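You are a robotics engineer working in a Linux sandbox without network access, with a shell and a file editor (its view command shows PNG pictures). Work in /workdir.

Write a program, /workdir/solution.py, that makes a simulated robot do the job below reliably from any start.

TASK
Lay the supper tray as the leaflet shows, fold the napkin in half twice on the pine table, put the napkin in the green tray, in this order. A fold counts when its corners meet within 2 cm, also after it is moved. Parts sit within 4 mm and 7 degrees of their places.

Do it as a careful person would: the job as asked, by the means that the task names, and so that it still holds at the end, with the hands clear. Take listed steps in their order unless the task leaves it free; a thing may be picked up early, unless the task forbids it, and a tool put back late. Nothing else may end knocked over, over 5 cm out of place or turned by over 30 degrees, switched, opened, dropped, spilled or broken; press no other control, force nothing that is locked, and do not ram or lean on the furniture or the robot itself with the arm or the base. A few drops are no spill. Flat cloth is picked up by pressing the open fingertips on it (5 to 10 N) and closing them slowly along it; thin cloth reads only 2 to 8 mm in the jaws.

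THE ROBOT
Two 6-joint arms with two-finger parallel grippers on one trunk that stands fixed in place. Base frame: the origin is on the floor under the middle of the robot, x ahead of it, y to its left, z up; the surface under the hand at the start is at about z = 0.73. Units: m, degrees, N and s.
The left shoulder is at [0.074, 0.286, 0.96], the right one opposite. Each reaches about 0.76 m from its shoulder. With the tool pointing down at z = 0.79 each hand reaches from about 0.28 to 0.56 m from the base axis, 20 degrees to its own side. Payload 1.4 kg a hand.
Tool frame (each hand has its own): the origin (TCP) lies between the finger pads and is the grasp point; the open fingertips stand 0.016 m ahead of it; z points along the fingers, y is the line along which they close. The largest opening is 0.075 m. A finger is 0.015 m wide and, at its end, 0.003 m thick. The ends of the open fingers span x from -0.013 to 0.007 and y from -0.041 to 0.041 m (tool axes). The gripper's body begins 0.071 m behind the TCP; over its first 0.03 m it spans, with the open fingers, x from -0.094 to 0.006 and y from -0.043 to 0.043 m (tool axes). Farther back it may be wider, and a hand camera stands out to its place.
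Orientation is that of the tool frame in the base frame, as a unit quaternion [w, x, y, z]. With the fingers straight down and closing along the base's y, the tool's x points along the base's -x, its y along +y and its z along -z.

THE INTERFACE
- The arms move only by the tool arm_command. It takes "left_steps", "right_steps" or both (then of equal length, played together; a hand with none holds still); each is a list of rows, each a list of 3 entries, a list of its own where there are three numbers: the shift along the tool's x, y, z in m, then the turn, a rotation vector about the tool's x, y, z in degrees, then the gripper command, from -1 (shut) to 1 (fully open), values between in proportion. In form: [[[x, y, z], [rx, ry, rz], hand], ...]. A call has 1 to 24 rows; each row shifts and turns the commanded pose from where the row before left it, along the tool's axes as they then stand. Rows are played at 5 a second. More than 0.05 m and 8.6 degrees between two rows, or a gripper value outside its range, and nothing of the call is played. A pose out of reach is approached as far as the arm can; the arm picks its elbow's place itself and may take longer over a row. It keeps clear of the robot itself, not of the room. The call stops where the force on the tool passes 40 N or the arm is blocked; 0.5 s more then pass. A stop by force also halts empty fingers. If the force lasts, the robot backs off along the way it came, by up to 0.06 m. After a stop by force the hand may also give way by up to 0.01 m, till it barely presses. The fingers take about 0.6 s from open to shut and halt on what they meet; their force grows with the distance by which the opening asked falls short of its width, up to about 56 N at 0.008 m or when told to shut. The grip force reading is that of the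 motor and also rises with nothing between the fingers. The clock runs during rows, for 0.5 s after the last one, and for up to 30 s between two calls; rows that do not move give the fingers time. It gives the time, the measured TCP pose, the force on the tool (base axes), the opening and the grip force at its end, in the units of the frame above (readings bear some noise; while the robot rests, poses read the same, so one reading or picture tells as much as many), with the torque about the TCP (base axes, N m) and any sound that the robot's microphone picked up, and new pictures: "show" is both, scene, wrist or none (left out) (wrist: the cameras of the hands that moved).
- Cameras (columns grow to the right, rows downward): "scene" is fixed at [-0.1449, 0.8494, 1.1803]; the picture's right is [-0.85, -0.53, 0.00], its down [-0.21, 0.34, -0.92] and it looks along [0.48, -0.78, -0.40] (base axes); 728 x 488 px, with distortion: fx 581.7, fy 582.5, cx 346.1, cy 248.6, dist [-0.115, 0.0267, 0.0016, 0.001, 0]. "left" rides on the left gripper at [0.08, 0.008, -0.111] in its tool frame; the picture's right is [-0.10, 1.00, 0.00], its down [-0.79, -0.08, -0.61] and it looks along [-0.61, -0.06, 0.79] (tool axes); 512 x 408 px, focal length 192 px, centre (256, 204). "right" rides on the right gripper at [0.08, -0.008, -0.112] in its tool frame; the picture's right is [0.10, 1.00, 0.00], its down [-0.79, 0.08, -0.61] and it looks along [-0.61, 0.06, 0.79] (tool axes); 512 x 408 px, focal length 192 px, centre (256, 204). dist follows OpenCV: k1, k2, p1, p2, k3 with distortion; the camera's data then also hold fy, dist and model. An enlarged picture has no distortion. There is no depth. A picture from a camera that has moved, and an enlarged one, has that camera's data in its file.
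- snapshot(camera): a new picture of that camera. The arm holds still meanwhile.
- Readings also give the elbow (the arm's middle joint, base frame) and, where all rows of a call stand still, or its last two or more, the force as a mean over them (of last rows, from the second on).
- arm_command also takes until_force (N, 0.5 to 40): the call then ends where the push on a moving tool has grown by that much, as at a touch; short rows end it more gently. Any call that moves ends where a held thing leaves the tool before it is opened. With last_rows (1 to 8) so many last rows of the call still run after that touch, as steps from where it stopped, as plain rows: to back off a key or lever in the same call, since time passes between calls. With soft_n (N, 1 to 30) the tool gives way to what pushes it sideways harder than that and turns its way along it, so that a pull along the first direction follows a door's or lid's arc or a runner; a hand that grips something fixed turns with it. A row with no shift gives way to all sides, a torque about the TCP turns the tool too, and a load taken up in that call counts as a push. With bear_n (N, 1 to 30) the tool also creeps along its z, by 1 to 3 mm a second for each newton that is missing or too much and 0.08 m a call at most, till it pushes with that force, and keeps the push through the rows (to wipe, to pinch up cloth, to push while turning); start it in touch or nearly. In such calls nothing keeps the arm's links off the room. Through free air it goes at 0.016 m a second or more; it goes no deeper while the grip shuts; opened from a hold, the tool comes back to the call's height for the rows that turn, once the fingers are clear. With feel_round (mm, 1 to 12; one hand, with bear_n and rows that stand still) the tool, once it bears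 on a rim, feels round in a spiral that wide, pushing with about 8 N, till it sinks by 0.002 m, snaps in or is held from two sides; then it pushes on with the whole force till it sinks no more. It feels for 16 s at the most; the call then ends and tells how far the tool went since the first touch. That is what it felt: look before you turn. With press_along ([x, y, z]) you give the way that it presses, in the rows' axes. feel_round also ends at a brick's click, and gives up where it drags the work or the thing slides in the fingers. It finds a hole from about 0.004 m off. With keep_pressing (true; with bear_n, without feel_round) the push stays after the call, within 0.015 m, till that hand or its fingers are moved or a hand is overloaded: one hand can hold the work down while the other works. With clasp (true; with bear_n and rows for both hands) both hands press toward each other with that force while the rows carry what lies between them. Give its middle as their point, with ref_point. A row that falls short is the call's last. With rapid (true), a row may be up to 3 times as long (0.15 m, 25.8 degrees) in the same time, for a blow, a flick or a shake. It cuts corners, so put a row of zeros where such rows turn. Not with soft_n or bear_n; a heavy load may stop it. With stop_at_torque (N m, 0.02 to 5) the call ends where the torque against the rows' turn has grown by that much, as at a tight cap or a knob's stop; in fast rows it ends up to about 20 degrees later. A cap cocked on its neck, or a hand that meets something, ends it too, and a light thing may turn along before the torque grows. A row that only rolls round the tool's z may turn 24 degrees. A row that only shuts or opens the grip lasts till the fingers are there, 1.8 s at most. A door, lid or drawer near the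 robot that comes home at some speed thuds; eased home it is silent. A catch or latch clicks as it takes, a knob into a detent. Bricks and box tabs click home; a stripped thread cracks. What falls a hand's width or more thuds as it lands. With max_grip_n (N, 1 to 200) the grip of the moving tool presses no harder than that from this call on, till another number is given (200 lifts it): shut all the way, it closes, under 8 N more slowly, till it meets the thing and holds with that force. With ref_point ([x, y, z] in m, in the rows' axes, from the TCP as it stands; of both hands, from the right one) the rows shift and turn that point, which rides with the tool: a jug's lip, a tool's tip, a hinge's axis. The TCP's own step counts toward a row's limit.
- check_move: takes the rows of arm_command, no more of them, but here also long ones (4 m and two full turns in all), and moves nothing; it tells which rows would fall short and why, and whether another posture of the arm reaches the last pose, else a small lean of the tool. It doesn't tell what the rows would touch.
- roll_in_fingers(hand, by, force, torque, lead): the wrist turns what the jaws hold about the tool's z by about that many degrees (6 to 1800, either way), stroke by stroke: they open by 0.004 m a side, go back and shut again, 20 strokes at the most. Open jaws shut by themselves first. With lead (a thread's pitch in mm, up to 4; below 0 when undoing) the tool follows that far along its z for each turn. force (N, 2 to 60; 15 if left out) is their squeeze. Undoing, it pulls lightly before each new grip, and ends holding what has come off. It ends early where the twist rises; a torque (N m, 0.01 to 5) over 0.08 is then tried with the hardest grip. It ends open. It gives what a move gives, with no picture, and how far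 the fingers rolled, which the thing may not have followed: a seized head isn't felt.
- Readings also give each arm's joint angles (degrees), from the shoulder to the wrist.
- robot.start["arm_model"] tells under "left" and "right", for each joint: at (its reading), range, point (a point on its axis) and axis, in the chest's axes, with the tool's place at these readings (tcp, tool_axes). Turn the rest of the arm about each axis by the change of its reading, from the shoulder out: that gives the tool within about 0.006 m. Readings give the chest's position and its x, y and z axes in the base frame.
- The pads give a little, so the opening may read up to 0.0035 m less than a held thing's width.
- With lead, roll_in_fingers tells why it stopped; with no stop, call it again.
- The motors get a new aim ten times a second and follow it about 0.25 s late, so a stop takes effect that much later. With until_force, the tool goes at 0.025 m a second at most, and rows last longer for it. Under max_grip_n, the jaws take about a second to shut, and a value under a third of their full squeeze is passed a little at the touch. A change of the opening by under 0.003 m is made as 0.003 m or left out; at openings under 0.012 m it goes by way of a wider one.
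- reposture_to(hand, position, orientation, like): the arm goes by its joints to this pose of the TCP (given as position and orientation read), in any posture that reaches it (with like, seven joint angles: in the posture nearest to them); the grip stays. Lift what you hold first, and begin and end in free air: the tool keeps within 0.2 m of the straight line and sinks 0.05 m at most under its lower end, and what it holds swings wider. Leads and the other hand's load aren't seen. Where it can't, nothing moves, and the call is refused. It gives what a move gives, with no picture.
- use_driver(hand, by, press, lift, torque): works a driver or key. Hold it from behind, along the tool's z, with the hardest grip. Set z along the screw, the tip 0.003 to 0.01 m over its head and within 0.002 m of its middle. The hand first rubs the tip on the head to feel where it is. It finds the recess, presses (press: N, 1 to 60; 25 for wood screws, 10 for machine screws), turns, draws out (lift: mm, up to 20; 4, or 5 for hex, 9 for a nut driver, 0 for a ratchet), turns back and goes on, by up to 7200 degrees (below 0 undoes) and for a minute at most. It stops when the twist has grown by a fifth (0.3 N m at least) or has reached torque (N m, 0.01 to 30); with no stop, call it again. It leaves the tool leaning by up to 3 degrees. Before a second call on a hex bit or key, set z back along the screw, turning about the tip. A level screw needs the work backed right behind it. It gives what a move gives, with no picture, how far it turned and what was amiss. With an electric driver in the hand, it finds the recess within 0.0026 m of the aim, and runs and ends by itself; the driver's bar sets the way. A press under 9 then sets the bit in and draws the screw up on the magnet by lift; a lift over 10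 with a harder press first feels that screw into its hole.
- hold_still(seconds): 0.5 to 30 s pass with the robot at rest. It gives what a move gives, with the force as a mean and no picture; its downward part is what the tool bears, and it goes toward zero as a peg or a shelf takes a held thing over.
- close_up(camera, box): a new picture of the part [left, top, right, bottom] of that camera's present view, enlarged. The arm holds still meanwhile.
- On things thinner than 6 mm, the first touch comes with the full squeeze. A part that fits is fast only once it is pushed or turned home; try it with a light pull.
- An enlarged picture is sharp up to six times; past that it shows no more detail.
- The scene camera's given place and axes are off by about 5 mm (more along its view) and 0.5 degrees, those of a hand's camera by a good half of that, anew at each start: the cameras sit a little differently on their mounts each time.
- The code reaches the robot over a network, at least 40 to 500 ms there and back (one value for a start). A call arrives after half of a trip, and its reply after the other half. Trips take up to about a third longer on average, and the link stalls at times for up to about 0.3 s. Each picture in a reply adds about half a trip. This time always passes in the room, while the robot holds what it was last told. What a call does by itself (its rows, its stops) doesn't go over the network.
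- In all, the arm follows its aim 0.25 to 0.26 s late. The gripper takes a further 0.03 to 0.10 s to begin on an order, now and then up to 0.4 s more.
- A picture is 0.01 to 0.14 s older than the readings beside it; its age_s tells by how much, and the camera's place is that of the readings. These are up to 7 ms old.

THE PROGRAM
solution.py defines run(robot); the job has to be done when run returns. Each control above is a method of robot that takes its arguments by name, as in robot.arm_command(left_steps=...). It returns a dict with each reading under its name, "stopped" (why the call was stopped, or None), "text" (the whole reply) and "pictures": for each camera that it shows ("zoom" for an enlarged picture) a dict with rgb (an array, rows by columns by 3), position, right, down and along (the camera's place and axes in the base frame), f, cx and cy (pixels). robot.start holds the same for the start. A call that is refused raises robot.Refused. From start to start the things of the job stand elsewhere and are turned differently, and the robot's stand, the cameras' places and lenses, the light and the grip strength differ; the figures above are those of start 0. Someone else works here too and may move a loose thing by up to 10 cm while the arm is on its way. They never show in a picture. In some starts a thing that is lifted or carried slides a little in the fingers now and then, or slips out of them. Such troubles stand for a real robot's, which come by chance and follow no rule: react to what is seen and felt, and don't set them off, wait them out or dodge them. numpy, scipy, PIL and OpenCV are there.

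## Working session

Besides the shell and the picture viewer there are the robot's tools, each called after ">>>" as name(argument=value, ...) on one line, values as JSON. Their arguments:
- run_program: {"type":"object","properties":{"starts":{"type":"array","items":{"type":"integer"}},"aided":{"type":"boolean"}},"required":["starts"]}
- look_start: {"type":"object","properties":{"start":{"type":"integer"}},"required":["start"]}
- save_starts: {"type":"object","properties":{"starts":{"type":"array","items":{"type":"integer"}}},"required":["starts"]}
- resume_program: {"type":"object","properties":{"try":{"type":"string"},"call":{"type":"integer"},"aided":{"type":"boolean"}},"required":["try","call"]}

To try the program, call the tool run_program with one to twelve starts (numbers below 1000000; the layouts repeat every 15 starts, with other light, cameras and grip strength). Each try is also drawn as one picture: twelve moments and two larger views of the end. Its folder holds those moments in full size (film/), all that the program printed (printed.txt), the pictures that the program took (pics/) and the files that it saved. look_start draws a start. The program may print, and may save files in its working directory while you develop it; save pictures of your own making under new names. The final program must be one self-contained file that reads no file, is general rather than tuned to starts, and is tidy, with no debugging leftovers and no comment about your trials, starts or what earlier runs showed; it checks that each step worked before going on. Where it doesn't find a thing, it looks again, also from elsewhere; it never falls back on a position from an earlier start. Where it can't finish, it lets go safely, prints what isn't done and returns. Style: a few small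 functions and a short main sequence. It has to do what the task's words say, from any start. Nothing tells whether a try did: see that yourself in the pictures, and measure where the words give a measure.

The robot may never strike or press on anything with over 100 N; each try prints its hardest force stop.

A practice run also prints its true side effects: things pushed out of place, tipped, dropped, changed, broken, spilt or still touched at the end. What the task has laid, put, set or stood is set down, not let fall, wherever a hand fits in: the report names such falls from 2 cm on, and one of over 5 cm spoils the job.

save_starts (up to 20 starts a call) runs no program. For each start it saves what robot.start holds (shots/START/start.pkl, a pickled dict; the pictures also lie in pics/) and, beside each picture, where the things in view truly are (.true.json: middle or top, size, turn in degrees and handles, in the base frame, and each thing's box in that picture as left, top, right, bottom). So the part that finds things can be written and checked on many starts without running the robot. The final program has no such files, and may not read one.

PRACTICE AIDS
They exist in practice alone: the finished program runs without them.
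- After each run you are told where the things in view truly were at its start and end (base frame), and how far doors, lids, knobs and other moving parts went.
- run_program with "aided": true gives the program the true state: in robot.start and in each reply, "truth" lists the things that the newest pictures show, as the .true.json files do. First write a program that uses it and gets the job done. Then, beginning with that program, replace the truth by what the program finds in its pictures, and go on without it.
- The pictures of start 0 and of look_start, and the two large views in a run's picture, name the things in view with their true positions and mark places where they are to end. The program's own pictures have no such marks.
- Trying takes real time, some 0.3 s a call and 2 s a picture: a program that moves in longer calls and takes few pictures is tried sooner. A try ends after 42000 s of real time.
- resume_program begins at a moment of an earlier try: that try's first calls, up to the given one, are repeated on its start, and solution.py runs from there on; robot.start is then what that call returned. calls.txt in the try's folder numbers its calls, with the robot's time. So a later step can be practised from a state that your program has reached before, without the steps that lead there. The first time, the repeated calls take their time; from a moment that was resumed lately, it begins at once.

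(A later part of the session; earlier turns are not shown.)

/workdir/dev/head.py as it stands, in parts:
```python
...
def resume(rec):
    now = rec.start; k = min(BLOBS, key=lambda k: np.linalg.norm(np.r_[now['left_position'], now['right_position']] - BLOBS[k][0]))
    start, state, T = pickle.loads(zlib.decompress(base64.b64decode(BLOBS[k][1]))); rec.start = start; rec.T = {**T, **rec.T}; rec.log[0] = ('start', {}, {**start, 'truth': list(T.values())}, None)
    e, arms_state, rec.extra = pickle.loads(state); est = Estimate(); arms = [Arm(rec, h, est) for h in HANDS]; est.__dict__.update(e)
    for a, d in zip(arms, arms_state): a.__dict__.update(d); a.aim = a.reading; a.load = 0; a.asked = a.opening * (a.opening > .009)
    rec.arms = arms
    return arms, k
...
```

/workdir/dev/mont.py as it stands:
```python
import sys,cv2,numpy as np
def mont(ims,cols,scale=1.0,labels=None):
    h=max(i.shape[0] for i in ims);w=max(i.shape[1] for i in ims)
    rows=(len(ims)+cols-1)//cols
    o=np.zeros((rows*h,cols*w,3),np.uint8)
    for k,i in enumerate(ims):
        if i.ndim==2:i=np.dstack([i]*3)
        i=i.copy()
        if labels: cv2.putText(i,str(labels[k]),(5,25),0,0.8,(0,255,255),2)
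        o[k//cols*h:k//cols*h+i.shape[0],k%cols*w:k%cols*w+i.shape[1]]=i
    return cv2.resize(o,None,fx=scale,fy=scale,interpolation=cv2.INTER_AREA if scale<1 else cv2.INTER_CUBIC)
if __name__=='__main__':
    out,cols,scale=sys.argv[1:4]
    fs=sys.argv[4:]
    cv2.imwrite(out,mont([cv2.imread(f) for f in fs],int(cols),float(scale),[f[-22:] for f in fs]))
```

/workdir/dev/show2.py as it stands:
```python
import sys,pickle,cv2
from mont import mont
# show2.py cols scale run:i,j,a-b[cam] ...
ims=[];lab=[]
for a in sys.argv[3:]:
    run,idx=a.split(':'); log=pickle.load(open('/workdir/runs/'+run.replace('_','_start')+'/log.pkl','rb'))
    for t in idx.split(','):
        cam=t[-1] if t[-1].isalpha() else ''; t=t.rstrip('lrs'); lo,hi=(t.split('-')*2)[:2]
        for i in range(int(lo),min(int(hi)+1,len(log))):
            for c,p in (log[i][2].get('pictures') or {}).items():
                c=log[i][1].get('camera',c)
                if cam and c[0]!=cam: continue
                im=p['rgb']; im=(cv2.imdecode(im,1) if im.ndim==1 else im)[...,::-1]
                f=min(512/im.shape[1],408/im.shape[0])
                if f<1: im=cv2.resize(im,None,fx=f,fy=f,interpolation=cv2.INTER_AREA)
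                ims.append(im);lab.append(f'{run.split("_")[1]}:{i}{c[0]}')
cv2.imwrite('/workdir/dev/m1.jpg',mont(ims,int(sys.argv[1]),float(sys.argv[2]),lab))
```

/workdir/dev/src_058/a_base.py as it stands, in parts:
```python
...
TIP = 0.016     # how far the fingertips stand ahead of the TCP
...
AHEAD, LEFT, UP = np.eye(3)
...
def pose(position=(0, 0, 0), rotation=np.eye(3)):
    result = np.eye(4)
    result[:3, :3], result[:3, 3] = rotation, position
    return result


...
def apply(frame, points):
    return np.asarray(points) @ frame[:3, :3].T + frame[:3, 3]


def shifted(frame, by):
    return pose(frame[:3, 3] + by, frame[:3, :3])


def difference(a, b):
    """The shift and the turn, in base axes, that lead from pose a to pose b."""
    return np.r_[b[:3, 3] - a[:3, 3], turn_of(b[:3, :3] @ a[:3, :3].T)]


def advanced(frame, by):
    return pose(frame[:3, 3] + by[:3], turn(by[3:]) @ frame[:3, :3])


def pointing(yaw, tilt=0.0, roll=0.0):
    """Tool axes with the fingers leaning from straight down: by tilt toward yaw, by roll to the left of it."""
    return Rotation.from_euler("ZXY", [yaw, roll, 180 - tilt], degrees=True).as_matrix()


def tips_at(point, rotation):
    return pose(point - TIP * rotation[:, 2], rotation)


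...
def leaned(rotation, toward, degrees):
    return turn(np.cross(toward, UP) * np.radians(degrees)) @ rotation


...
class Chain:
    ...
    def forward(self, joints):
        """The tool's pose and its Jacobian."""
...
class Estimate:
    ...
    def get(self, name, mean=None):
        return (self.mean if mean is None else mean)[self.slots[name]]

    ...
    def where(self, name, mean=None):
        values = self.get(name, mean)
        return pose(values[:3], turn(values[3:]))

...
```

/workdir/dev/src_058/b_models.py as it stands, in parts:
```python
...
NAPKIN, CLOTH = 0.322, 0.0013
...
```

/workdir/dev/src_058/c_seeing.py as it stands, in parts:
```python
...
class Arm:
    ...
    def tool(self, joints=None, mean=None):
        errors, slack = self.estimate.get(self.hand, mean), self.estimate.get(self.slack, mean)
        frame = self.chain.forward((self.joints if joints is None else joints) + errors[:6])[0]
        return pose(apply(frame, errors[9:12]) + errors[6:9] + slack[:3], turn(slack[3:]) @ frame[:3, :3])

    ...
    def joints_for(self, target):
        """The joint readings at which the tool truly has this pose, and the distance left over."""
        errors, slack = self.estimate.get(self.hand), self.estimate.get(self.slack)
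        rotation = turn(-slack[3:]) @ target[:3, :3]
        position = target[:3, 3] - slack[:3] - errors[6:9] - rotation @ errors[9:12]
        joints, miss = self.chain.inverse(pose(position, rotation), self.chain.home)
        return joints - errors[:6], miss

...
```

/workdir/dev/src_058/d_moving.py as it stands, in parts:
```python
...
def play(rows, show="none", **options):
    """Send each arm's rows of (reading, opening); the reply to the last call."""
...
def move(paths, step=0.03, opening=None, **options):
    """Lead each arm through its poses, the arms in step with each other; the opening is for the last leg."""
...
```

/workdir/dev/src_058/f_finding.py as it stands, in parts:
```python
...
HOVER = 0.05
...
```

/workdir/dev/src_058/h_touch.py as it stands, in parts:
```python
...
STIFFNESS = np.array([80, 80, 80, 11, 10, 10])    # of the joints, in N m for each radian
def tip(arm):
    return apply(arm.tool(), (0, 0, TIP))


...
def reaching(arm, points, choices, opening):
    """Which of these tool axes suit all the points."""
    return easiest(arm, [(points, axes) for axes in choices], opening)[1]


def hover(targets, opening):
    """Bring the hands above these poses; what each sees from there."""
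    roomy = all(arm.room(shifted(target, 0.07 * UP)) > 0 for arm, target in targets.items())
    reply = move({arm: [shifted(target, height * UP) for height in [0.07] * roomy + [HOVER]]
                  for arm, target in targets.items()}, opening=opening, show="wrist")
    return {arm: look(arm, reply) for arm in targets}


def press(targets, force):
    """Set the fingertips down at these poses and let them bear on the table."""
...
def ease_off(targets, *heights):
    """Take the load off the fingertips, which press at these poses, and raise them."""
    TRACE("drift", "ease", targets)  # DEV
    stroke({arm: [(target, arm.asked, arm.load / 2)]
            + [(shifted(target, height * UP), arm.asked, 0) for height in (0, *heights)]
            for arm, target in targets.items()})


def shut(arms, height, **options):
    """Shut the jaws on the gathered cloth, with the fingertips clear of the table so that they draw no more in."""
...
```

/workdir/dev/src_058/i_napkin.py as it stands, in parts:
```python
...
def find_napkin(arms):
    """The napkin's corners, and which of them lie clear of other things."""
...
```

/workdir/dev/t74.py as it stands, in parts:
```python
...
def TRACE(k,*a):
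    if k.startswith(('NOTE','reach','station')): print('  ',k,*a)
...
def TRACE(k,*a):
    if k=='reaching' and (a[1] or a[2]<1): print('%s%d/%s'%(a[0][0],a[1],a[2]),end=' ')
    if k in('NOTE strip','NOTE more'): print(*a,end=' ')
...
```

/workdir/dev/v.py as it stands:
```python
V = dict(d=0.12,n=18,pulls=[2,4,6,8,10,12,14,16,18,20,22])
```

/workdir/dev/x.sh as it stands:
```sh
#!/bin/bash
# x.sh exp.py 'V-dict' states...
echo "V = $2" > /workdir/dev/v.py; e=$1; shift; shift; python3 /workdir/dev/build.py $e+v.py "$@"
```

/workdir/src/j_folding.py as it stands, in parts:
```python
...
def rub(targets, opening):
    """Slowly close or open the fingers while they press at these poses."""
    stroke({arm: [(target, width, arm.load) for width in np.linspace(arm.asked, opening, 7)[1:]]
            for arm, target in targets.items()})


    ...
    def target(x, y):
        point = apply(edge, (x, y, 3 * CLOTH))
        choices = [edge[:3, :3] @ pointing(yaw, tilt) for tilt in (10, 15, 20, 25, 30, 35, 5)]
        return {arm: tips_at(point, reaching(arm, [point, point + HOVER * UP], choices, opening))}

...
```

```bash
cd /workdir; grep -h -A26 'def free_corner' dev/src_032/*.py | cut -c1-150; grep -h -A22 'def free_corner' dev/src_034/*.py | cut -c1-150; sed -n 356,378p runs/032_start139/out.txt | cut -c1-140;  grep 'NOTE lever\|NOTE caught' runs/034_start154/out.txt | cut -c1-80 | paste - - | head -8; cd dev; python3 show2.py 3 1.25 058_259:115,127,137,158,182,150l
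```

```text
def free_corner(arm, corner):
    """Free a corner that is caught in the green tray's wall: one finger holds it, the other pushes the tray off."""
    green, force = arm.estimate.where("green tray"), 20
    axes = green[:3, :3] @ leaned(pointing(0, 15), LEFT, 5)
    openings = np.linspace(0.022, 0.06, 8)
    poses = [finger_at(corner + green[:3, :3] @ (0.012, -0.041, CLOTH), axes, -LEFT, width) for width in openings]
    rows = [(target, width, force) for target, width in zip(poses, openings)]
    hover({arm: poses[0]}, openings[0])
    press({arm: poses[0]}, force)
    TRACE("tips", arm)  # DEV
    stroke({arm: rows})
    TRACE("tips", arm)  # DEV
    stroke({arm: rows[-3:-2]})
    ease_off({arm: poses[-3]}, 0.008, 0.025, HOVER)
    arm.estimate.put("green tray", shifted(green, 0.015 * green[:3, 1]), ON_TABLE)


def spread_napkin(arms, rucked=False):
    """Draw the napkin flat and clear of the other things; its frame."""
    estimate, model = arms[0].estimate, SQUARE * NAPKIN / 2
    gaps = {"green tray": 0.018, "tray": 0.002, "stand": 0.014, "leaflet": 0.012}
    corners = np.zeros((4, 3))
    for pulls in range(9):
        before, (corners, clear) = corners, find_napkin(arms)
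        frame = frame_of(corners, model, clear + 0.05)
        place, gain = free_place(estimate, model[0, :2], gaps, frame, (0.002, 0.002))
        caught = (np.linalg.norm(corners - before, axis=1) < 0.006) & (box_gaps(estimate, corners, ["green tray"]) < 0.003)
def free_corner(arm, corner):
    """Free a corner that is caught in the green tray's wall: pinch it, and lever the fingers against the rim."""
    foot, wide, force = pose(corner, arm.estimate.where("green tray")[:3, :3]), 0.05, 10
    pinch = {arm: foot @ tips_at(np.array([0.012, -0.04, CLOTH]), pointing(0, 10))}
    hover(pinch, wide)
    press(pinch, force)
    TRACE("tips", arm)  # DEV
    rub(pinch, 0.022)
    rub(pinch, 0.0)
    TRACE("tips", arm)  # DEV
    for torque in (0.5, 0.5, 0.7, 0.7, 0.7, 1, 1.3, 1.6, 1.9, 2.2):
        lean = -np.degrees(np.arcsin(arm.tool()[:3, 2] @ foot[:3, 1]))
        TRACE("NOTE lever", torque, round(lean, 1), arm.opening, np.round(apply(np.linalg.inv(foot), tip(arm)) * 1e3))  # DEV
        target = foot @ tips_at(np.array([0.012, -0.025, CLOTH]), leaned(pointing(0, 10), -LEFT, lean + 3))
        if lean > 40 or play({arm: [(bearing(arm, target, force, -torque * foot[:3, 0]), 0.0)] * 2}, rapid=True)["stopped"]:
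            break
        TRACE("tips", arm)  # DEV
        TRACE("caught")  # DEV
    arm.load = 0.0
    move({arm: [shifted(arm.tool(), 0.005 * UP)]})
    grip([arm], 0.016)
    move({arm: [shifted(pinch[arm], (0, -0.01, HOVER))]})
    TRACE("tips", arm)  # DEV
#184 t=186.2 {'show': 'wrist'}  l12 [0.445 0.132 0.8  ] F[-0.7, 0.2, 0.5] o=22.0 g=0
   fit l green tray 34 34 34 0.1 arm [ 1.4 -1.1 -0.3] [-0.1 -0.1 -0. ] at [0.4166 0.2743 0.73  ] [ 0.   0.  10.2]
#185 t=187.2 {'max_grip_n': 200}  l2 [0.443 0.136 0.77 ] F[0.5, -0.6, 0.3] o=22.0 g=0
#186 t=189.1   l6 [0.443 0.136 0.747] F[0.3, 0.0, 20.8] o=21.6 g=0
   drift press [-2.3 -1.6  1.2][-0.2  0.2 -0.2]
#187 close_up {'camera': 'left', 'box': [126, 70, 386, 278]}
#188 t=191.4   l8 [0.445 0.136 0.748] F[1.6, -5.2, 19.9] o=59.4 g=0
#189 close_up {'camera': 'left', 'box': [126, 70, 386, 278]}
#190 t=192.8   l1 [0.445 0.133 0.747] F[-1.8, -1.3, 19.0] o=49.3 g=0
   drift ease [  2.  -17.   -1.6][-4.7 -0.4 -0.5]
#191 t=194.4   l5 [0.438 0.148 0.793] F[-0.1, -0.2, -0.7] o=49.3 g=0
#192 t=197.0 {'show': 'wrist'}  l10 [0.368 0.121 1.023] F[-0.2, 0.3, -0.5] o=74.9 g=0 r10 [ 0.362 -0.158  1.035] F[0.4, 0.1, 0.5] o=74.9 g=0
   fit r tray 50 47 47 0.23 arm [0.1 0.  0.1] [-0. -0.  0.] at [ 0.3828 -0.3368  0.73  ] [-0.   0.   0.5]
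   fit r green tray 41 41 41 0.01 arm [0. 0. 0.] [-0.  0.  0.] at [0.4145 0.2849 0.73  ] [0.  0.  9.4]
   fit l green tray 46 46 44 0.1 arm [0.1 0.3 0.2] [ 0.1  0.  -0. ] at [0.4143 0.2841 0.73  ] [0.  0.  9.6]
   fit l tray 55 54 54 0.12 arm [0.1 0.3 0. ] [-0.  -0.   0.1] at [ 0.3828 -0.3368  0.73  ] [-0.   0.   0.4]
   corners [[723, 157], [419, 179], [399, -143], [713, -167]] [1, 0, 1, 1]
  napkin seen [[0.72, -0.173, 0.731], [0.73, 0.151, 0.731], [0.423, 0.179, 0.735], [0.401, -0.143, 0.731]] 0.738 1.0
   NOTE spread [ 3. -5.  5.] gain 19 slack 14 [0, 2] 
   reaching left 3 1
   reaching right 2 1
#193 t=201.7 {'show': 'wrist'}  l16 [0.624 0.087 0.803] F[-1.1, 0.4, 0.8] o=14.0 g=0 r16 [ 0.609 -0.117  0.805] F[0.4, 1.4, -0.4] o=14.4 g=0
#194 t=202.8 {'max_grip_n': 200}  l2 [0.627 0.086 0.777] F[0.6, 0.2, -0.4] o=14.0 g=0 r2 [ 0.61  -0.116  0.786] F[1.8, 1.4, 0.3] o=14.4 g=0
   NOTE lever 0.5 -0.7 0.0016 [ 10. -38.   2.]	   NOTE caught [ -16. -102.    5.] [0.424, 0.245, 0.745] -79.0 0
   NOTE lever 0.5 5.1 0.0016 [ 11. -36.   2.]	   NOTE caught [ -17. -103.    5.] [0.424, 0.245, 0.745] -79.0 0
   NOTE lever 0.7 10.4 0.0017 [ 11. -38.   3.]	   NOTE caught [ -17. -103.    5.] [0.424, 0.245, 0.745] -79.0 0
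   NOTE lever 0.7 16.0 0.0017 [ 11. -41.   4.]	   NOTE caught [ -22. -110.    1.] [0.424, 0.245, 0.745] -79.0 0
   NOTE lever 0.7 22.1 0.0016 [ 11. -42.   5.]	   NOTE caught [ -22. -114.    1.] [0.424, 0.245, 0.745] -79.0 0
   NOTE lever 1 29.0 0.0016 [ 11. -44.   7.]	   NOTE caught [ -24. -120.    1.] [0.424, 0.247, 0.745] -79.0 0
   NOTE lever 1.3 36.4 0.0016 [ 11. -45.   9.]	   NOTE caught [ -23. -124.    2.] [0.423, 0.249, 0.745] -80.0 0
   NOTE lever 1.6 43.9 0.0016 [ 10. -44.  12.]	   NOTE caught [ -30. -109.    1.] [0.423, 0.249, 0.745] -80.0 0
```

View /workdir/dev/m1.jpg

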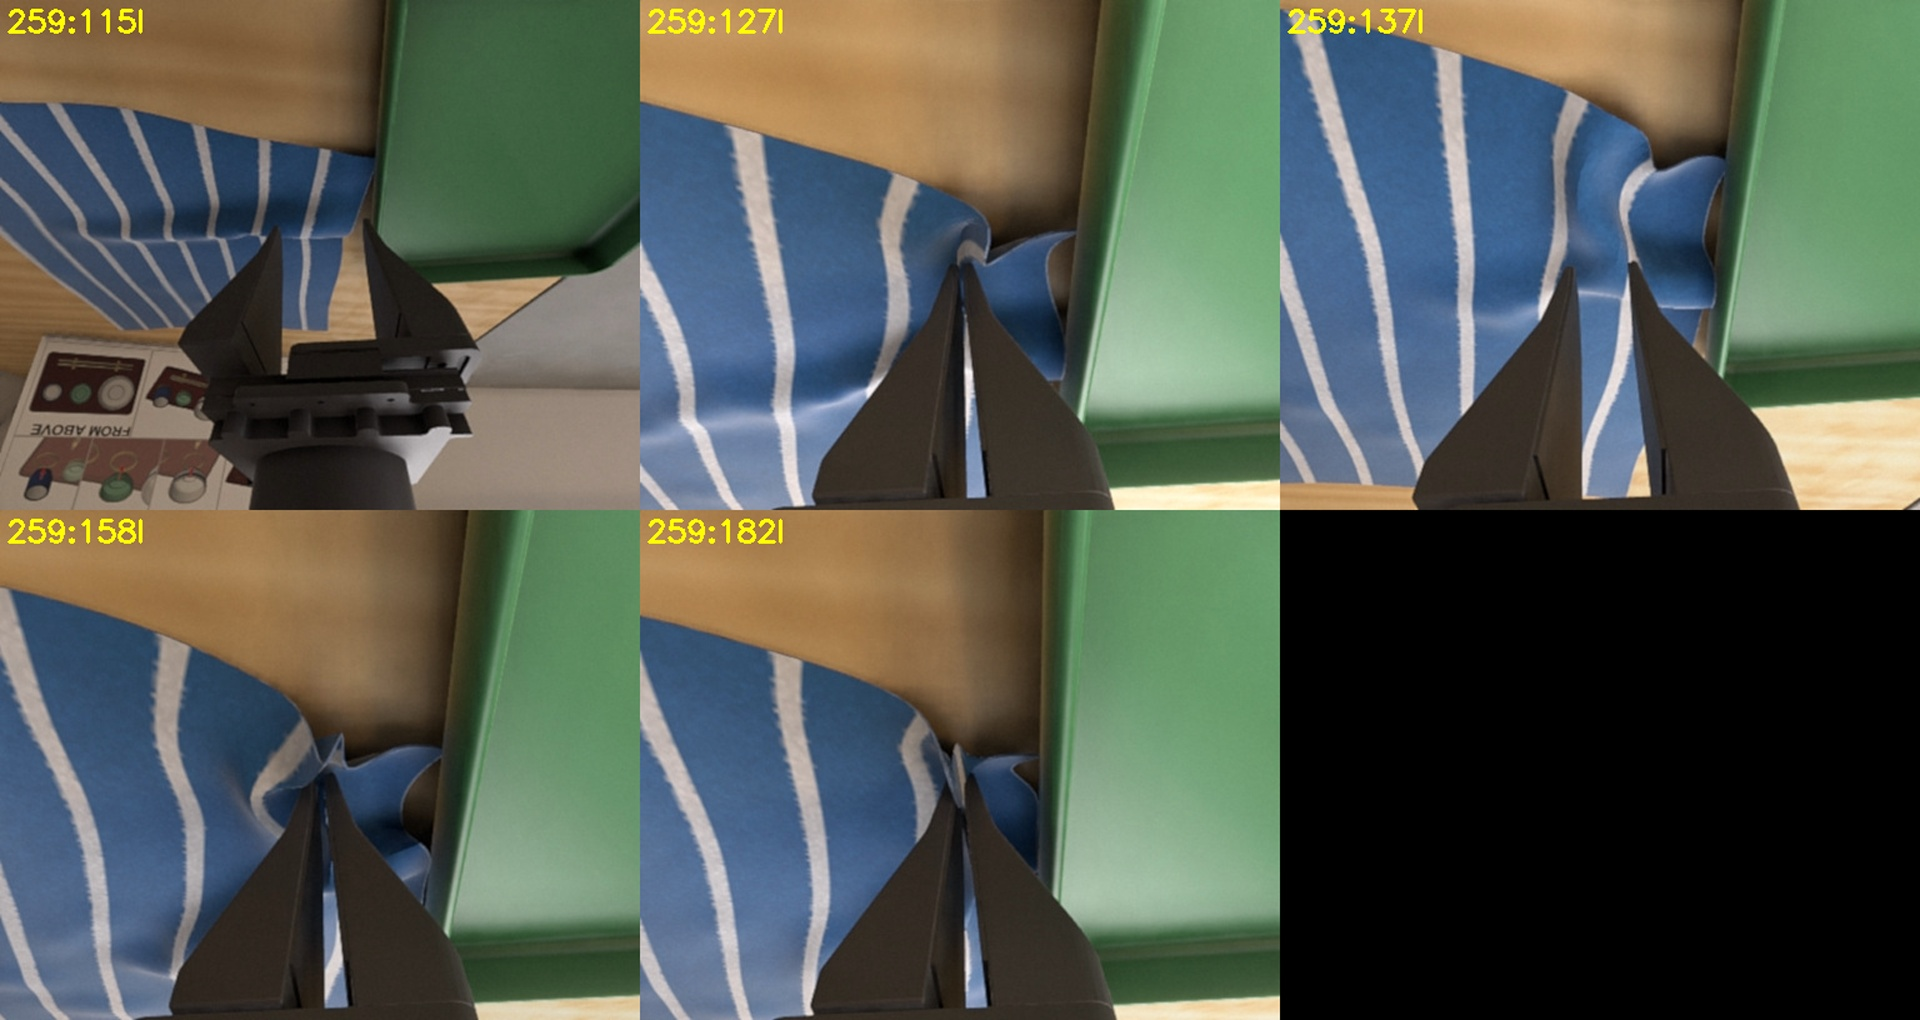

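```bash
cd /workdir/dev; cat > e31.py <<'EOF'

def pushing(arm, target, force):
    joints = arm.joints_for(target)[0]
    jacobian = arm.chain.forward(joints + arm.estimate.get(arm.hand)[:6])[1]
    return arm.chain.forward(joints + jacobian.T @ np.r_[force, np.cross(TIP * target[:3, 2], force)] / STIFFNESS)[0]

def main(r):
    arms, k = resume(r); left, right = arms
    estimate = left.estimate
    corners, clear = find_napkin(arms)
    corner = corners[1]
    foot = pose(corner, estimate.where("green tray")[:3, :3])
    hold = apply(foot, (0, V.get('hold', 0.08), 0.005))
    spot = apply(foot, (0.016, -V['d'], CLOTH))
    ends = [spot, spot + HOVER * UP]
    targets = {left: tips_at(hold, reaching(left, [hold, hold + HOVER * UP], [pointing(0, t) for t in (5, 15, 25)], 0.03)),
               right: tips_at(spot, reaching(right, ends, [foot[:3, :3] @ pointing(0, t) for t in (15, 25, 35)], 0.053))}
    hover(targets, 0.053)
    press({right: targets[right]}, 9)
    rub({right: targets[right]}, 0.022)
    ease_off({right: targets[right]}, 0.005, 0.011)
    shut([right], 0.008)
    press({left: targets[left]}, V['n'])
    TRACE('caught')
    e = np.radians(V['e']); u = foot[:3, :3] @ (0, -np.cos(e), np.sin(e))
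    base = tips_at(corner + (V['d'] - 0.03) * u + 0.016 * foot[:3, 0] + 0.008 * UP, targets[right][:3, :3])
    move({right: [base]}, step=0.01)
    right.load = 1
    for pull in V['pulls']:
        reply = play({right: [(pushing(right, base, pull * u), right.asked)] * 2})
        print('RESULT', pull, 'right', np.round(apply(np.linalg.inv(foot), tip(right)) * 1e3), right.force, right.opening, reply['stopped'])
        TRACE('caught')
        if reply['stopped'] or np.linalg.norm(tip(right) - corner) > V['d'] + 0.025: break
    r.snapshot(camera='right'); r.snapshot(camera='left')
    right.load = 0
    move({right: [right.tool()]})
    ease_off({left: targets[left]}, 0.008, 0.025, HOVER)
    TRACE('caught')
EOF
./x.sh e31.py "dict(d=0.13,n=22,e=V0,pulls=[2,4,6,8,10,12,14,16,18,20,22])".replace 2>/dev/null >/dev/null; ./x.sh e31.py "dict(d=0.13,n=22,e=0,pulls=[2,4,6,8,10,12,14,16,18,20,22])" 058_259:114
```

```text
1943 lines
```

>>> resume_program(try="058_start259", call=114, aided=true)

```text
start 259: the program ran to its end; ended at 171 s after 26 calls; force stops 0; side effects: su napkin is still touched; picture: runs/061_start259/film.png
truly, at the start (base frame, m): rice bowl middle [0.593, -0.245, 0.757], turned -170.0 degrees; relish dish middle [0.555, -0.375, 0.743], turned 107.0 degrees; tea cup middle [0.656, -0.368, 0.759], turned 129.0 degrees; long chopstick middle [0.318, -0.061, 0.747], turned 112.0 degrees; long chopstick middle [0.354, -0.047, 0.747], turned 112.0 degrees; napkin middle [0.572, -0.002, 0.731], its own corners [[0.726, -0.18, 0.731], [0.748, 0.142, 0.731], [0.426, 0.169, 0.735], [0.405, -0.153, 0.731]], 100% lying open; pine table top [0.648, -0.06, 0.73], turned 90.0 degrees; basket top [0.424, 0.273, 0.735],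 turned -80.0 degrees; chopstick stand middle [0.336, -0.054, 0.736], turned -68.0 degrees; supper tray middle [0.383, -0.335, 0.742], turned -90.0 degrees; green tray middle [0.424, 0.273, 0.745], turned -80.0 degrees
truly, at the end (base frame, m): rice bowl middle [0.406, -0.257, 0.762], turned -168.0 degrees; tea cup middle [0.413, -0.43, 0.764], turned 115.0 degrees; long chopstick middle [0.318, -0.061, 0.747], turned 112.0 degrees; long chopstick middle [0.354, -0.047, 0.747], turned 112.0 degrees; napkin middle [0.554, 0.009, 0.732], its own corners [[0.713, -0.159, 0.731], [0.706, 0.165, 0.731], [0.429, 0.162, 0.735], [0.395, -0.128, 0.731]], 90% lying open; pine table top [0.648, -0.06, 0.73], turned 90.0 degrees; basket top [0.426, 0.265, 0.735], turned -80.0 degrees; green tray middle [0.426, 0.265, 0.745], turned -80.0 degrees; chopstick stand middle [0.336, -0.054, 0.736], turned -68.0 degrees; supper tray middle [0.383, -0.335, 0.742], turned -90.0 degrees; supper tray leaflet middle [0.882, -0.099, 0.863], turned -101.0 degrees
```

```bash
cd /workdir; grep 'RESULT\|caught\|Error\|Failed\|HELD\|line' runs/061*/out.txt | cut -c1-90 | paste - -;  dev/x.sh e31.py "dict(d=0.13,n=22,e=45,pulls=[2,4,6,8,10,12,14,16,18,20,22])" 058_259:114
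```

```text
   HELD [1.6] [11.6]	   NOTE caught [ -16. -103.    5.] [0.426, 0.268, 0.745] -80.0 0
RESULT 2 right [  19. -108.   11.] [-1.8  0.1  2.3] 0.0016 None	   NOTE caught [ -16. -103.    5.] [0.426, 0.268, 0.745] -80.0 0
RESULT 4 right [  18. -118.   11.] [-1.  -0.3  2.3] 0.0016 None	   NOTE caught [ -16. -103.    5.] [0.426, 0.268, 0.745] -80.0 0
RESULT 6 right [  18. -128.   10.] [0.7 2.6 4.2] 0.0016 None	   NOTE caught [ -16. -103.    5.] [0.426, 0.268, 0.745] -80.0 0
RESULT 8 right [  16. -132.   10.] [-4.  -0.3  3. ] 0.0016 None	   NOTE caught [ -16. -103.    5.] [0.426, 0.268, 0.745] -80.0 0
RESULT 10 right [  16. -135.   10.] [-1.9  4.7  3.6] 0.0016 None	   NOTE caught [ -16. -103.    5.] [0.426, 0.268, 0.745] -80.0 0
RESULT 12 right [  16. -137.    9.] [-1.6  7.7  4.6] 0.0016 None	   NOTE caught [ -16. -103.    5.] [0.426, 0.268, 0.745] -80.0 0
RESULT 14 right [  15. -140.    9.] [-2.2  7.3  2.3] 0.0016 None	   NOTE caught [ -16. -102.    5.] [0.426, 0.267, 0.745] -80.0 0
RESULT 16 right [  15. -142.    9.] [-1.1 10.1  4.1] 0.0016 None	   NOTE caught [ -16. -102.    5.] [0.426, 0.267, 0.745] -80.0 0
RESULT 18 right [  15. -144.    8.] [-3.5 10.7  2.2] 0.0016 None	   NOTE caught [ -16. -102.    5.] [0.426, 0.267, 0.745] -80.0 0
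RESULT 20 right [  15. -146.    8.] [-3.2 12.6  4.6] 0.0016 None	   NOTE caught [ -16. -102.    5.] [0.426, 0.267, 0.745] -80.0 0
RESULT 22 right [  14. -148.    7.] [-5.8 10.9  4.9] 0.0018 None	   NOTE caught [ -16. -102.    5.] [0.426, 0.267, 0.745] -80.0 0
   NOTE caught [ -15. -102.    5.] [0.426, 0.265, 0.745] -80.0 0	
1943 lines
```

>>> resume_program(try="058_start259", call=114, aided=true)

```text
start 259: the program ran to its end; ended at 156 s after 10 calls; force stops 0; side effects: su basket is still touched; su napkin is still touched; picture: runs/062_start259/film.png
truly, at the start (base frame, m): rice bowl middle [0.593, -0.245, 0.757], turned -170.0 degrees; relish dish middle [0.555, -0.375, 0.743], turned 107.0 degrees; tea cup middle [0.656, -0.368, 0.759], turned 129.0 degrees; long chopstick middle [0.318, -0.061, 0.747], turned 112.0 degrees; long chopstick middle [0.354, -0.047, 0.747], turned 112.0 degrees; napkin middle [0.572, -0.002, 0.731], its own corners [[0.726, -0.18, 0.731], [0.748, 0.142, 0.731], [0.426, 0.169, 0.735], [0.405, -0.153, 0.731]], 100% lying open; pine table top [0.648, -0.06, 0.73], turned 90.0 degrees; basket top [0.424, 0.273, 0.735], turned -80.0 degrees; chopstick stand middle [0.336, -0.054, 0.736], turned -68.0 degrees; supper tray middle [0.383, -0.335, 0.742], turned -90.0 degrees; green tray middle [0.424, 0.273, 0.745], turned -80.0 degrees
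truly, at the end (base frame, m): rice bowl middle [0.406, -0.257, 0.762], turned -168.0 degrees; tea cup middle [0.413, -0.43, 0.764], turned 115.0 degrees; long chopstick middle [0.318, -0.061, 0.747], turned 112.0 degrees; long chopstick middle [0.354, -0.047, 0.747], turned 112.0 degrees; napkin middle [0.555, 0.012, 0.732], its own corners [[0.708, -0.16, 0.731], [0.712, 0.164, 0.731], [0.428, 0.166, 0.735], [0.395, -0.123, 0.731]], 91% lying open; pine table top [0.648, -0.06, 0.73], turned 90.0 degrees; basket top [0.425, 0.27, 0.735], turned -80.0 degrees; green tray middle [0.425, 0.27, 0.745], turned -80.0 degrees; chopstick stand middle [0.336, -0.054, 0.736], turned -68.0 degrees; supper tray middle [0.383, -0.335, 0.742], turned -90.0 degrees; supper tray leaflet middle [0.882, -0.099, 0.863], turned -101.0 degrees
```

```bash
cd /workdir; grep 'RESULT\|caught\|Error\|Failed\|HELD\|line' runs/062*/out.txt | cut -c1-90 | paste - -
```

```text
   HELD [1.8] [11.8]	   NOTE caught [ -15. -103.    5.] [0.425, 0.27, 0.745] -80.0 0
  File "solution.py", line 1900, in run	  File "solution.py", line 1931, in main
  File "solution.py", line 683, in move	  File "solution.py", line 415, in check_reach
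    raise Failed("a pose is out of reach")	<run_path>.Failed: a pose is out of reach
```

```bash
cd /workdir/dev; cat > e32.py <<'EOF'

def pushing(arm, target, force, torque):
    joints = arm.joints_for(target)[0]
    jacobian = arm.chain.forward(joints + arm.estimate.get(arm.hand)[:6])[1]
    return arm.chain.forward(joints + jacobian.T @ np.r_[force, torque + np.cross(TIP * target[:3, 2], force)] / STIFFNESS)[0]

def main(r):
    arms, k = resume(r); arm, right = arms
    estimate = arm.estimate
    corners, clear = find_napkin(arms)
    foot, force = pose(corners[1], estimate.where("green tray")[:3, :3]), V['n']
    def beside(lean): return foot @ tips_at(np.array([V['x'], -V['y'], CLOTH]), leaned(pointing(0, 10), -LEFT, lean))
    hover({arm: beside(0)}, 0.0)
    press({arm: beside(0)}, force)
    TRACE('tips', arm)
    for torque in V['torques']:
        lean = -np.degrees(np.arcsin(arm.tool()[:3, 2] @ foot[:3, 1]))
        print("RESULT", torque, round(lean, 1), np.round(apply(np.linalg.inv(foot), tip(arm)) * 1e3), arm.force, end='')
        TRACE('caught')
        command = pushing(arm, beside(lean + 3), -force * UP + V['side'] * foot[:3, 1], -torque * foot[:3, 0])
        if lean > V.get('max', 35) or play({arm: [(command, 0.0)] * 2}, rapid=True)["stopped"]:
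            break
    TRACE('tips', arm)
    arm.load = 0.0
    play({arm: [(advanced(arm.aim, difference(arm.aim, arm.reading) * s), 0) for s in (.3, .6, .9)]}, rapid=True)
    move({arm: [shifted(arm.tool(), (0, -0.006, 0.008))]})
    move({arm: [shifted(beside(0), HOVER * UP)]})
    TRACE('tips', arm)
    TRACE('caught')
EOF
./x.sh e32.py "dict(n=30,x=0.01,y=0.016,side=6,torques=[.4,.5,.6,.8,1,1.2,1.4,1.6,1.8,2])" 058_259:114
```

```text
1934 lines
```

>>> resume_program(try="058_start259", call=114, aided=true)

```text
start 259: the program ran to its end; ended at 158 s after 20 calls; force stops 0; side effects: none; picture: runs/063_start259/film.png
truly, at the start (base frame, m): rice bowl middle [0.593, -0.245, 0.757], turned -170.0 degrees; relish dish middle [0.555, -0.375, 0.743], turned 107.0 degrees; tea cup middle [0.656, -0.368, 0.759], turned 129.0 degrees; long chopstick middle [0.318, -0.061, 0.747], turned 112.0 degrees; long chopstick middle [0.354, -0.047, 0.747], turned 112.0 degrees; napkin middle [0.572, -0.002, 0.731], its own corners [[0.726, -0.18, 0.731], [0.748, 0.142, 0.731], [0.426, 0.169, 0.735], [0.405, -0.153, 0.731]], 100% lying open; pine table top [0.648, -0.06, 0.73], turned 90.0 degrees; basket top [0.424, 0.273, 0.735], turned -80.0 degrees; chopstick stand middle [0.336, -0.054, 0.736], turned -68.0 degrees; supper tray middle [0.383, -0.335, 0.742], turned -90.0 degrees; green tray middle [0.424, 0.273, 0.745], turned -80.0 degrees
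truly, at the end (base frame, m): rice bowl middle [0.406, -0.257, 0.762], turned -168.0 degrees; relish dish middle [0.414, -0.353, 0.748], turned 107.0 degrees; tea cup middle [0.413, -0.43, 0.764], turned 115.0 degrees; long chopstick middle [0.318, -0.061, 0.747], turned 112.0 degrees; long chopstick middle [0.354, -0.047, 0.747], turned 112.0 degrees; napkin middle [0.558, 0.002, 0.731], its own corners [[0.728, -0.161, 0.731], [0.709, 0.162, 0.731], [0.426, 0.169, 0.735], [0.405, -0.152, 0.731]], 97% lying open; pine table top [0.648, -0.06, 0.73], turned 90.0 degrees; basket top [0.424, 0.274, 0.735], turned -80.0 degrees; green tray middle [0.424, 0.274, 0.745], turned -80.0 degrees; chopstick stand middle [0.336, -0.054, 0.736], turned -68.0 degrees; supper tray middle [0.383, -0.335, 0.742], turned -90.0 degrees
```

```bash
cd /workdir; grep 'RESULT\|caught\|Error\|Failed\|HELD\|line\|Refused' runs/063*/out.txt | cut -c1-140; cd dev; python3 show2.py 3 1.0 063_259:4-30l
```

```text
RESULT 0.4 -0.4 [  7. -13.   0.] [-0.4  0.5 27.8]   NOTE caught [ -16. -103.    5.] [0.424, 0.273, 0.745] -80.0 0
RESULT 0.5 0.6 [ 5. -9. -1.] [ 1.3 -5.  26.5]   NOTE caught [ -16. -103.    5.] [0.424, 0.273, 0.745] -80.0 0
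RESULT 0.6 2.7 [ 4. -9. -2.] [ 1.8 -4.5 27.3]   NOTE caught [ -16. -103.    5.] [0.424, 0.273, 0.745] -80.0 0
RESULT 0.8 4.7 [ 4. -9. -2.] [ 2.1 -2.8 28.6]   NOTE caught [ -16. -102.    5.] [0.424, 0.273, 0.745] -80.0 0
RESULT 1 7.0 [ 5. -9. -1.] [ 1.8 -3.8 27.8]   NOTE caught [ -16. -102.    5.] [0.424, 0.273, 0.745] -80.0 0
RESULT 1.2 9.1 [ 4. -9. -3.] [ 1.3 -3.  25.3]   NOTE caught [ -16. -103.    5.] [0.424, 0.273, 0.745] -80.0 0
RESULT 1.4 11.7 [  5. -11.  -2.] [ 0.9 -3.1 28. ]   NOTE caught [ -16. -103.    5.] [0.424, 0.273, 0.745] -80.0 0
RESULT 1.6 15.2 [  5. -13.  -1.] [ 1.6 -3.1 26.7]   NOTE caught [ -16. -103.    5.] [0.424, 0.273, 0.745] -80.0 0
RESULT 1.8 19.4 [  4. -16.  -3.] [ 1.1 -2.8 26. ]   NOTE caught [ -16. -103.    5.] [0.424, 0.273, 0.745] -80.0 0
RESULT 2 24.4 [  5. -19.  -3.] [ 3.2 -6.  23.1]   NOTE caught [ -16. -103.    5.] [0.424, 0.273, 0.745] -80.0 0
   NOTE caught [ -16. -104.    5.] [0.424, 0.274, 0.745] -80.0 0
```

```bash
cd /workdir/dev; ./x.sh e32.py "dict(n=33,x=0.016,y=0.028,side=4,max=42,torques=[.6,.6,.6,.8,1,1.2,1.4,1.6,1.8,2,2.2])" 058_259:114
```

```text
1934 lines
```

>>> resume_program(try="058_start259", call=114, aided=true)

```text
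start 259: the program ran to its end; ended at 159 s after 21 calls; force stops 0; side effects: none; picture: runs/064_start259/film.png
truly, at the start (base frame, m): rice bowl middle [0.593, -0.245, 0.757], turned -170.0 degrees; relish dish middle [0.555, -0.375, 0.743], turned 107.0 degrees; tea cup middle [0.656, -0.368, 0.759], turned 129.0 degrees; long chopstick middle [0.318, -0.061, 0.747], turned 112.0 degrees; long chopstick middle [0.354, -0.047, 0.747], turned 112.0 degrees; napkin middle [0.572, -0.002, 0.731], its own corners [[0.726, -0.18, 0.731], [0.748, 0.142, 0.731], [0.426, 0.169, 0.735], [0.405, -0.153, 0.731]], 100% lying open; pine table top [0.648, -0.06, 0.73], turned 90.0 degrees; basket top [0.424, 0.273, 0.735], turned -80.0 degrees; chopstick stand middle [0.336, -0.054, 0.736], turned -68.0 degrees; supper tray middle [0.383, -0.335, 0.742], turned -90.0 degrees; green tray middle [0.424, 0.273, 0.745], turned -80.0 degrees
truly, at the end (base frame, m): rice bowl middle [0.406, -0.257, 0.762], turned -168.0 degrees; relish dish middle [0.414, -0.353, 0.748], turned 107.0 degrees; tea cup middle [0.413, -0.43, 0.764], turned 115.0 degrees; long chopstick middle [0.318, -0.061, 0.747], turned 112.0 degrees; long chopstick middle [0.354, -0.047, 0.747], turned 112.0 degrees; napkin middle [0.558, 0.002, 0.731], its own corners [[0.727, -0.161, 0.731], [0.709, 0.162, 0.731], [0.426, 0.169, 0.735], [0.405, -0.152, 0.731]], 98% lying open; pine table top [0.648, -0.06, 0.73], turned 90.0 degrees; basket top [0.425, 0.273, 0.735], turned -80.0 degrees; green tray middle [0.425, 0.273, 0.745], turned -80.0 degrees; chopstick stand middle [0.336, -0.054, 0.736], turned -68.0 degrees; supper tray middle [0.383, -0.335, 0.742], turned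 -90.0 degrees
```

```bash
cd /workdir; grep 'RESULT\|caught\|Error\|Failed\|HELD\|line\|Refused' runs/064*/out.txt | cut -c1-140; cd dev; python3 show2.py 3 1.0 063_259:4-30l 064_259:4-30l
```

```text
RESULT 0.6 -0.9 [ 11. -24.  -5.] [-1.  -0.7 28.2]   NOTE caught [ -16. -103.    5.] [0.424, 0.273, 0.745] -80.0 0
RESULT 0.6 0.8 [ 11. -22.  -5.] [ 1.7 -3.5 28.7]   NOTE caught [ -16. -103.    5.] [0.424, 0.273, 0.745] -80.0 0
RESULT 0.6 2.9 [ 10. -22.  -5.] [ 1.  -2.9 28.9]   NOTE caught [ -16. -103.    5.] [0.424, 0.273, 0.745] -80.0 0
RESULT 0.8 4.8 [ 10. -21.  -6.] [ 0.8 -1.5 30.2]   NOTE caught [ -16. -103.    5.] [0.424, 0.273, 0.745] -80.0 0
RESULT 1 7.2 [ 10. -21.  -6.] [ 1.2 -1.4 28.5]   NOTE caught [ -16. -103.    5.] [0.424, 0.273, 0.745] -80.0 0
RESULT 1.2 9.9 [  9. -20.  -6.] [ 1.6 -0.3 28.9]   NOTE caught [ -16. -103.    5.] [0.424, 0.273, 0.745] -80.0 0
RESULT 1.4 12.8 [  9. -22.  -5.] [ 1.4  0.7 28.7]   NOTE caught [ -16. -103.    5.] [0.424, 0.273, 0.745] -80.0 0
RESULT 1.6 15.8 [  9. -20.  -6.] [ 0.7  0.3 28.9]   NOTE caught [ -16. -103.    5.] [0.424, 0.273, 0.745] -80.0 0
RESULT 1.8 19.3 [  8. -20.  -7.] [ 0.5  0.  26.7]   NOTE caught [ -16. -103.    5.] [0.424, 0.273, 0.745] -80.0 0
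RESULT 2 22.3 [  9. -21.  -5.] [ 2.5  0.  28.1]   NOTE caught [ -16. -103.    5.] [0.424, 0.273, 0.745] -80.0 0
RESULT 2.2 25.5 [  8. -23.  -7.] [ 1.7  0.6 28.3]   NOTE caught [ -16. -103.    5.] [0.424, 0.273, 0.745] -80.0 0
   NOTE caught [ -17. -103.    5.] [0.425, 0.273, 0.745] -80.0 0
```

View /workdir/dev/m1.jpg

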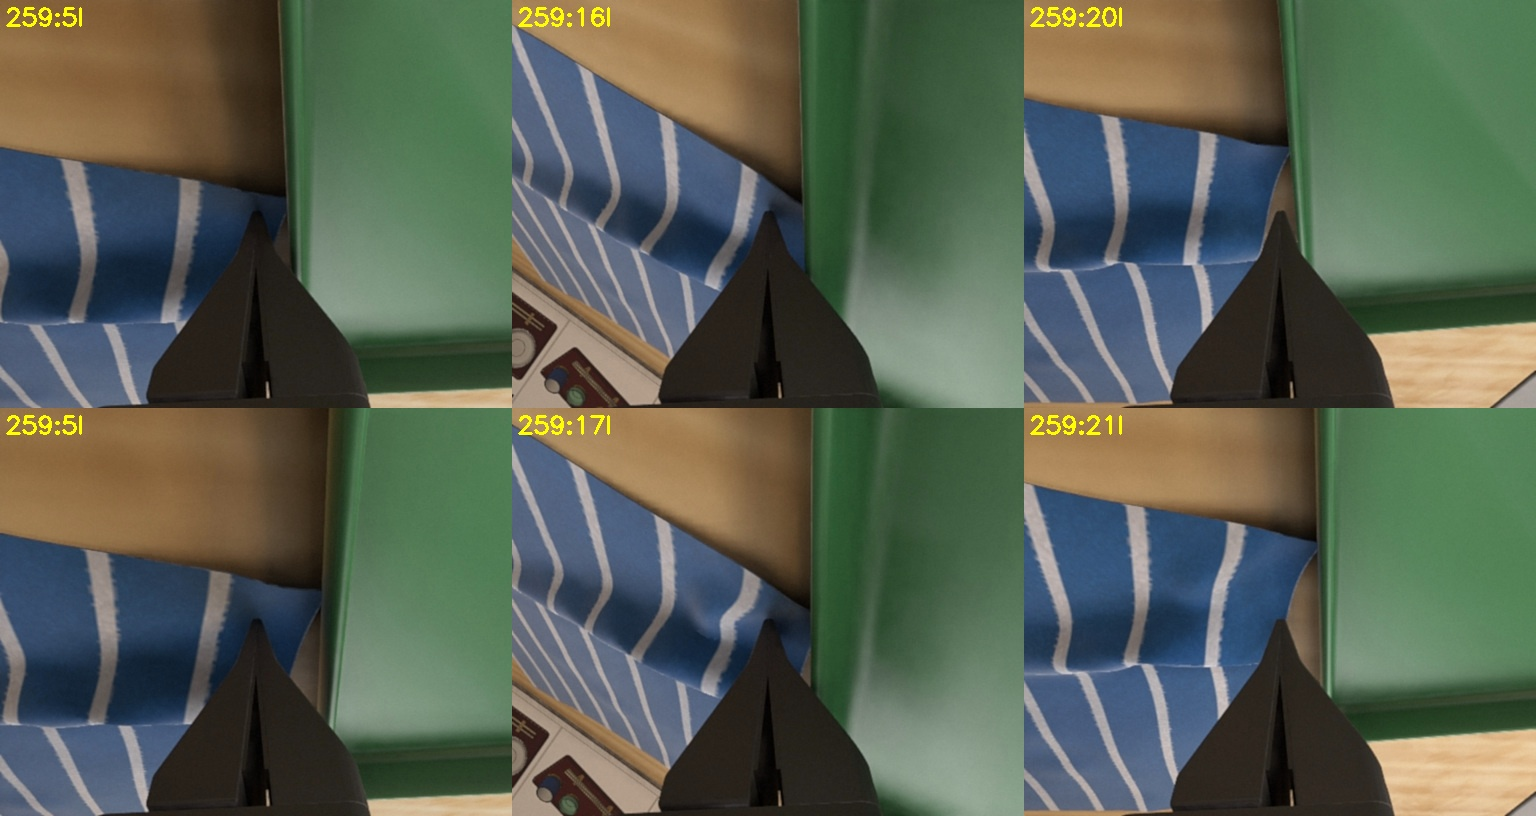

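```bash
cd /workdir/dev; sed -i "s/beside(lean + 3)/beside(lean + V['step'])/" e32.py; ./x.sh e32.py "dict(n=33,x=0.016,y=0.024,side=8,step=6,max=48,torques=[.5,.5,.5,.8,1,1,1.2,1.2,1.4,1.4,1.6,1.6,1.8])" 058_259:114
```

```text
1934 lines
```

>>> resume_program(try="058_start259", call=114, aided=true)

```text
start 259: the program ran to its end; ended at 162 s after 23 calls; force stops 0; side effects: none; picture: runs/065_start259/film.png
truly, at the start (base frame, m): rice bowl middle [0.593, -0.245, 0.757], turned -170.0 degrees; relish dish middle [0.555, -0.375, 0.743], turned 107.0 degrees; tea cup middle [0.656, -0.368, 0.759], turned 129.0 degrees; long chopstick middle [0.318, -0.061, 0.747], turned 112.0 degrees; long chopstick middle [0.354, -0.047, 0.747], turned 112.0 degrees; napkin middle [0.572, -0.002, 0.731], its own corners [[0.726, -0.18, 0.731], [0.748, 0.142, 0.731], [0.426, 0.169, 0.735], [0.405, -0.153, 0.731]], 100% lying open; pine table top [0.648, -0.06, 0.73], turned 90.0 degrees; basket top [0.424, 0.273, 0.735], turned -80.0 degrees; chopstick stand middle [0.336, -0.054, 0.736], turned -68.0 degrees; supper tray middle [0.383, -0.335, 0.742], turned -90.0 degrees; green tray middle [0.424, 0.273, 0.745], turned -80.0 degrees
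truly, at the end (base frame, m): rice bowl middle [0.406, -0.257, 0.762], turned -168.0 degrees; relish dish middle [0.414, -0.353, 0.748], turned 107.0 degrees; tea cup middle [0.413, -0.43, 0.764], turned 115.0 degrees; long chopstick middle [0.318, -0.061, 0.747], turned 112.0 degrees; long chopstick middle [0.354, -0.047, 0.747], turned 112.0 degrees; napkin middle [0.556, 0.007, 0.731], its own corners [[0.72, -0.161, 0.731], [0.714, 0.163, 0.731], [0.426, 0.17, 0.735], [0.398, -0.141, 0.731]], 98% lying open; pine table top [0.648, -0.06, 0.73], turned 90.0 degrees; basket top [0.424, 0.274, 0.735], turned -80.0 degrees; green tray middle [0.424, 0.274, 0.745], turned -80.0 degrees; chopstick stand middle [0.336, -0.054, 0.736], turned -68.0 degrees; supper tray middle [0.383, -0.335, 0.742], turned -90.0 degrees
```

```bash
cd /workdir; grep 'RESULT\|caught\|Error\|Failed\|HELD\|line\|Refused' runs/065*/out.txt | cut -c1-140
```

```text
RESULT 0.5 -0.9 [ 11. -20.  -5.] [-1.3 -0.3 28.5]   NOTE caught [ -16. -103.    5.] [0.424, 0.273, 0.745] -80.0 0
RESULT 0.5 0.8 [ 8. -9. -5.] [ 1.3 -7.  25.9]   NOTE caught [ -16. -103.    5.] [0.425, 0.274, 0.745] -80.0 0
RESULT 0.5 3.5 [ 8. -9. -6.] [ 2.1 -5.6 29. ]   NOTE caught [ -16. -103.    5.] [0.425, 0.274, 0.745] -80.0 0
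RESULT 0.8 5.7 [ 8. -8. -6.] [ 3.3 -5.3 29.8]   NOTE caught [ -16. -103.    5.] [0.425, 0.274, 0.745] -80.0 0
RESULT 1 8.3 [ 8. -8. -6.] [ 1.9 -4.7 29.7]   NOTE caught [ -16. -103.    5.] [0.425, 0.274, 0.745] -80.0 0
RESULT 1 10.8 [ 7. -9. -6.] [ 2.5 -5.  28.3]   NOTE caught [ -16. -103.    5.] [0.425, 0.274, 0.745] -80.0 0
RESULT 1.2 13.4 [  8. -10.  -7.] [ 1.3 -4.9 30. ]   NOTE caught [ -16. -103.    5.] [0.425, 0.274, 0.745] -80.0 0
RESULT 1.2 16.5 [  7. -12.  -7.] [ 2.6 -5.5 28.8]   NOTE caught [ -16. -103.    5.] [0.425, 0.274, 0.745] -80.0 0
RESULT 1.4 19.8 [  8. -14.  -7.] [ 1.9 -6.5 29.1]   NOTE caught [ -16. -103.    5.] [0.425, 0.274, 0.745] -80.0 0
RESULT 1.4 23.6 [  7. -15.  -7.] [ 2.2 -7.  27. ]   NOTE caught [ -17. -103.    5.] [0.425, 0.274, 0.745] -80.0 0
RESULT 1.6 27.1 [  8. -17.  -6.] [ 2.4 -7.1 27.8]   NOTE caught [ -17. -103.    5.] [0.425, 0.274, 0.745] -80.0 0
RESULT 1.6 31.7 [  8. -18.  -5.] [ 1.1 -5.9 29. ]   NOTE caught [ -17. -103.    5.] [0.425, 0.274, 0.745] -80.0 0
RESULT 1.8 35.8 [  8. -19.  -3.] [ 2.7 -7.6 30.3]   NOTE caught [ -17. -103.    5.] [0.425, 0.274, 0.745] -80.0 0
   NOTE caught [ -16. -103.    5.] [0.424, 0.274, 0.745] -80.0 0
```

```bash
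cd /workdir/dev; ./x.sh e32.py "dict(n=34,x=0.016,y=0.024,side=0,step=7,max=48,torques=[.3,.3,.5,.8,1,1,1.2,1.2,1.4,1.4,1.6,1.6,1.8])" 058_259:114
```

```text
1934 lines
```

>>> resume_program(try="058_start259", call=114, aided=true)

```text
start 259: the program ran to its end; ended at 158 s after 19 calls; force stops 0; side effects: none; picture: runs/066_start259/film.png
truly, at the start (base frame, m): rice bowl middle [0.593, -0.245, 0.757], turned -170.0 degrees; relish dish middle [0.555, -0.375, 0.743], turned 107.0 degrees; tea cup middle [0.656, -0.368, 0.759], turned 129.0 degrees; long chopstick middle [0.318, -0.061, 0.747], turned 112.0 degrees; long chopstick middle [0.354, -0.047, 0.747], turned 112.0 degrees; napkin middle [0.572, -0.002, 0.731], its own corners [[0.726, -0.18, 0.731], [0.748, 0.142, 0.731], [0.426, 0.169, 0.735], [0.405, -0.153, 0.731]], 100% lying open; pine table top [0.648, -0.06, 0.73], turned 90.0 degrees; basket top [0.424, 0.273, 0.735], turned -80.0 degrees; chopstick stand middle [0.336, -0.054, 0.736], turned -68.0 degrees; supper tray middle [0.383, -0.335, 0.742], turned -90.0 degrees; green tray middle [0.424, 0.273, 0.745], turned -80.0 degrees
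truly, at the end (base frame, m): rice bowl middle [0.406, -0.257, 0.762], turned -168.0 degrees; relish dish middle [0.414, -0.353, 0.748], turned 107.0 degrees; tea cup middle [0.413, -0.43, 0.764], turned 115.0 degrees; long chopstick middle [0.318, -0.061, 0.747], turned 112.0 degrees; long chopstick middle [0.354, -0.047, 0.747], turned 112.0 degrees; napkin middle [0.558, 0.001, 0.731], its own corners [[0.728, -0.161, 0.731], [0.709, 0.162, 0.731], [0.426, 0.169, 0.735], [0.405, -0.152, 0.731]], 97% lying open; pine table top [0.648, -0.06, 0.73], turned 90.0 degrees; basket top [0.424, 0.273, 0.735], turned -80.0 degrees; green tray middle [0.424, 0.273, 0.745], turned -80.0 degrees; chopstick stand middle [0.336, -0.054, 0.736], turned -68.0 degrees; supper tray middle [0.383, -0.335, 0.742], turned -90.0 degrees
```

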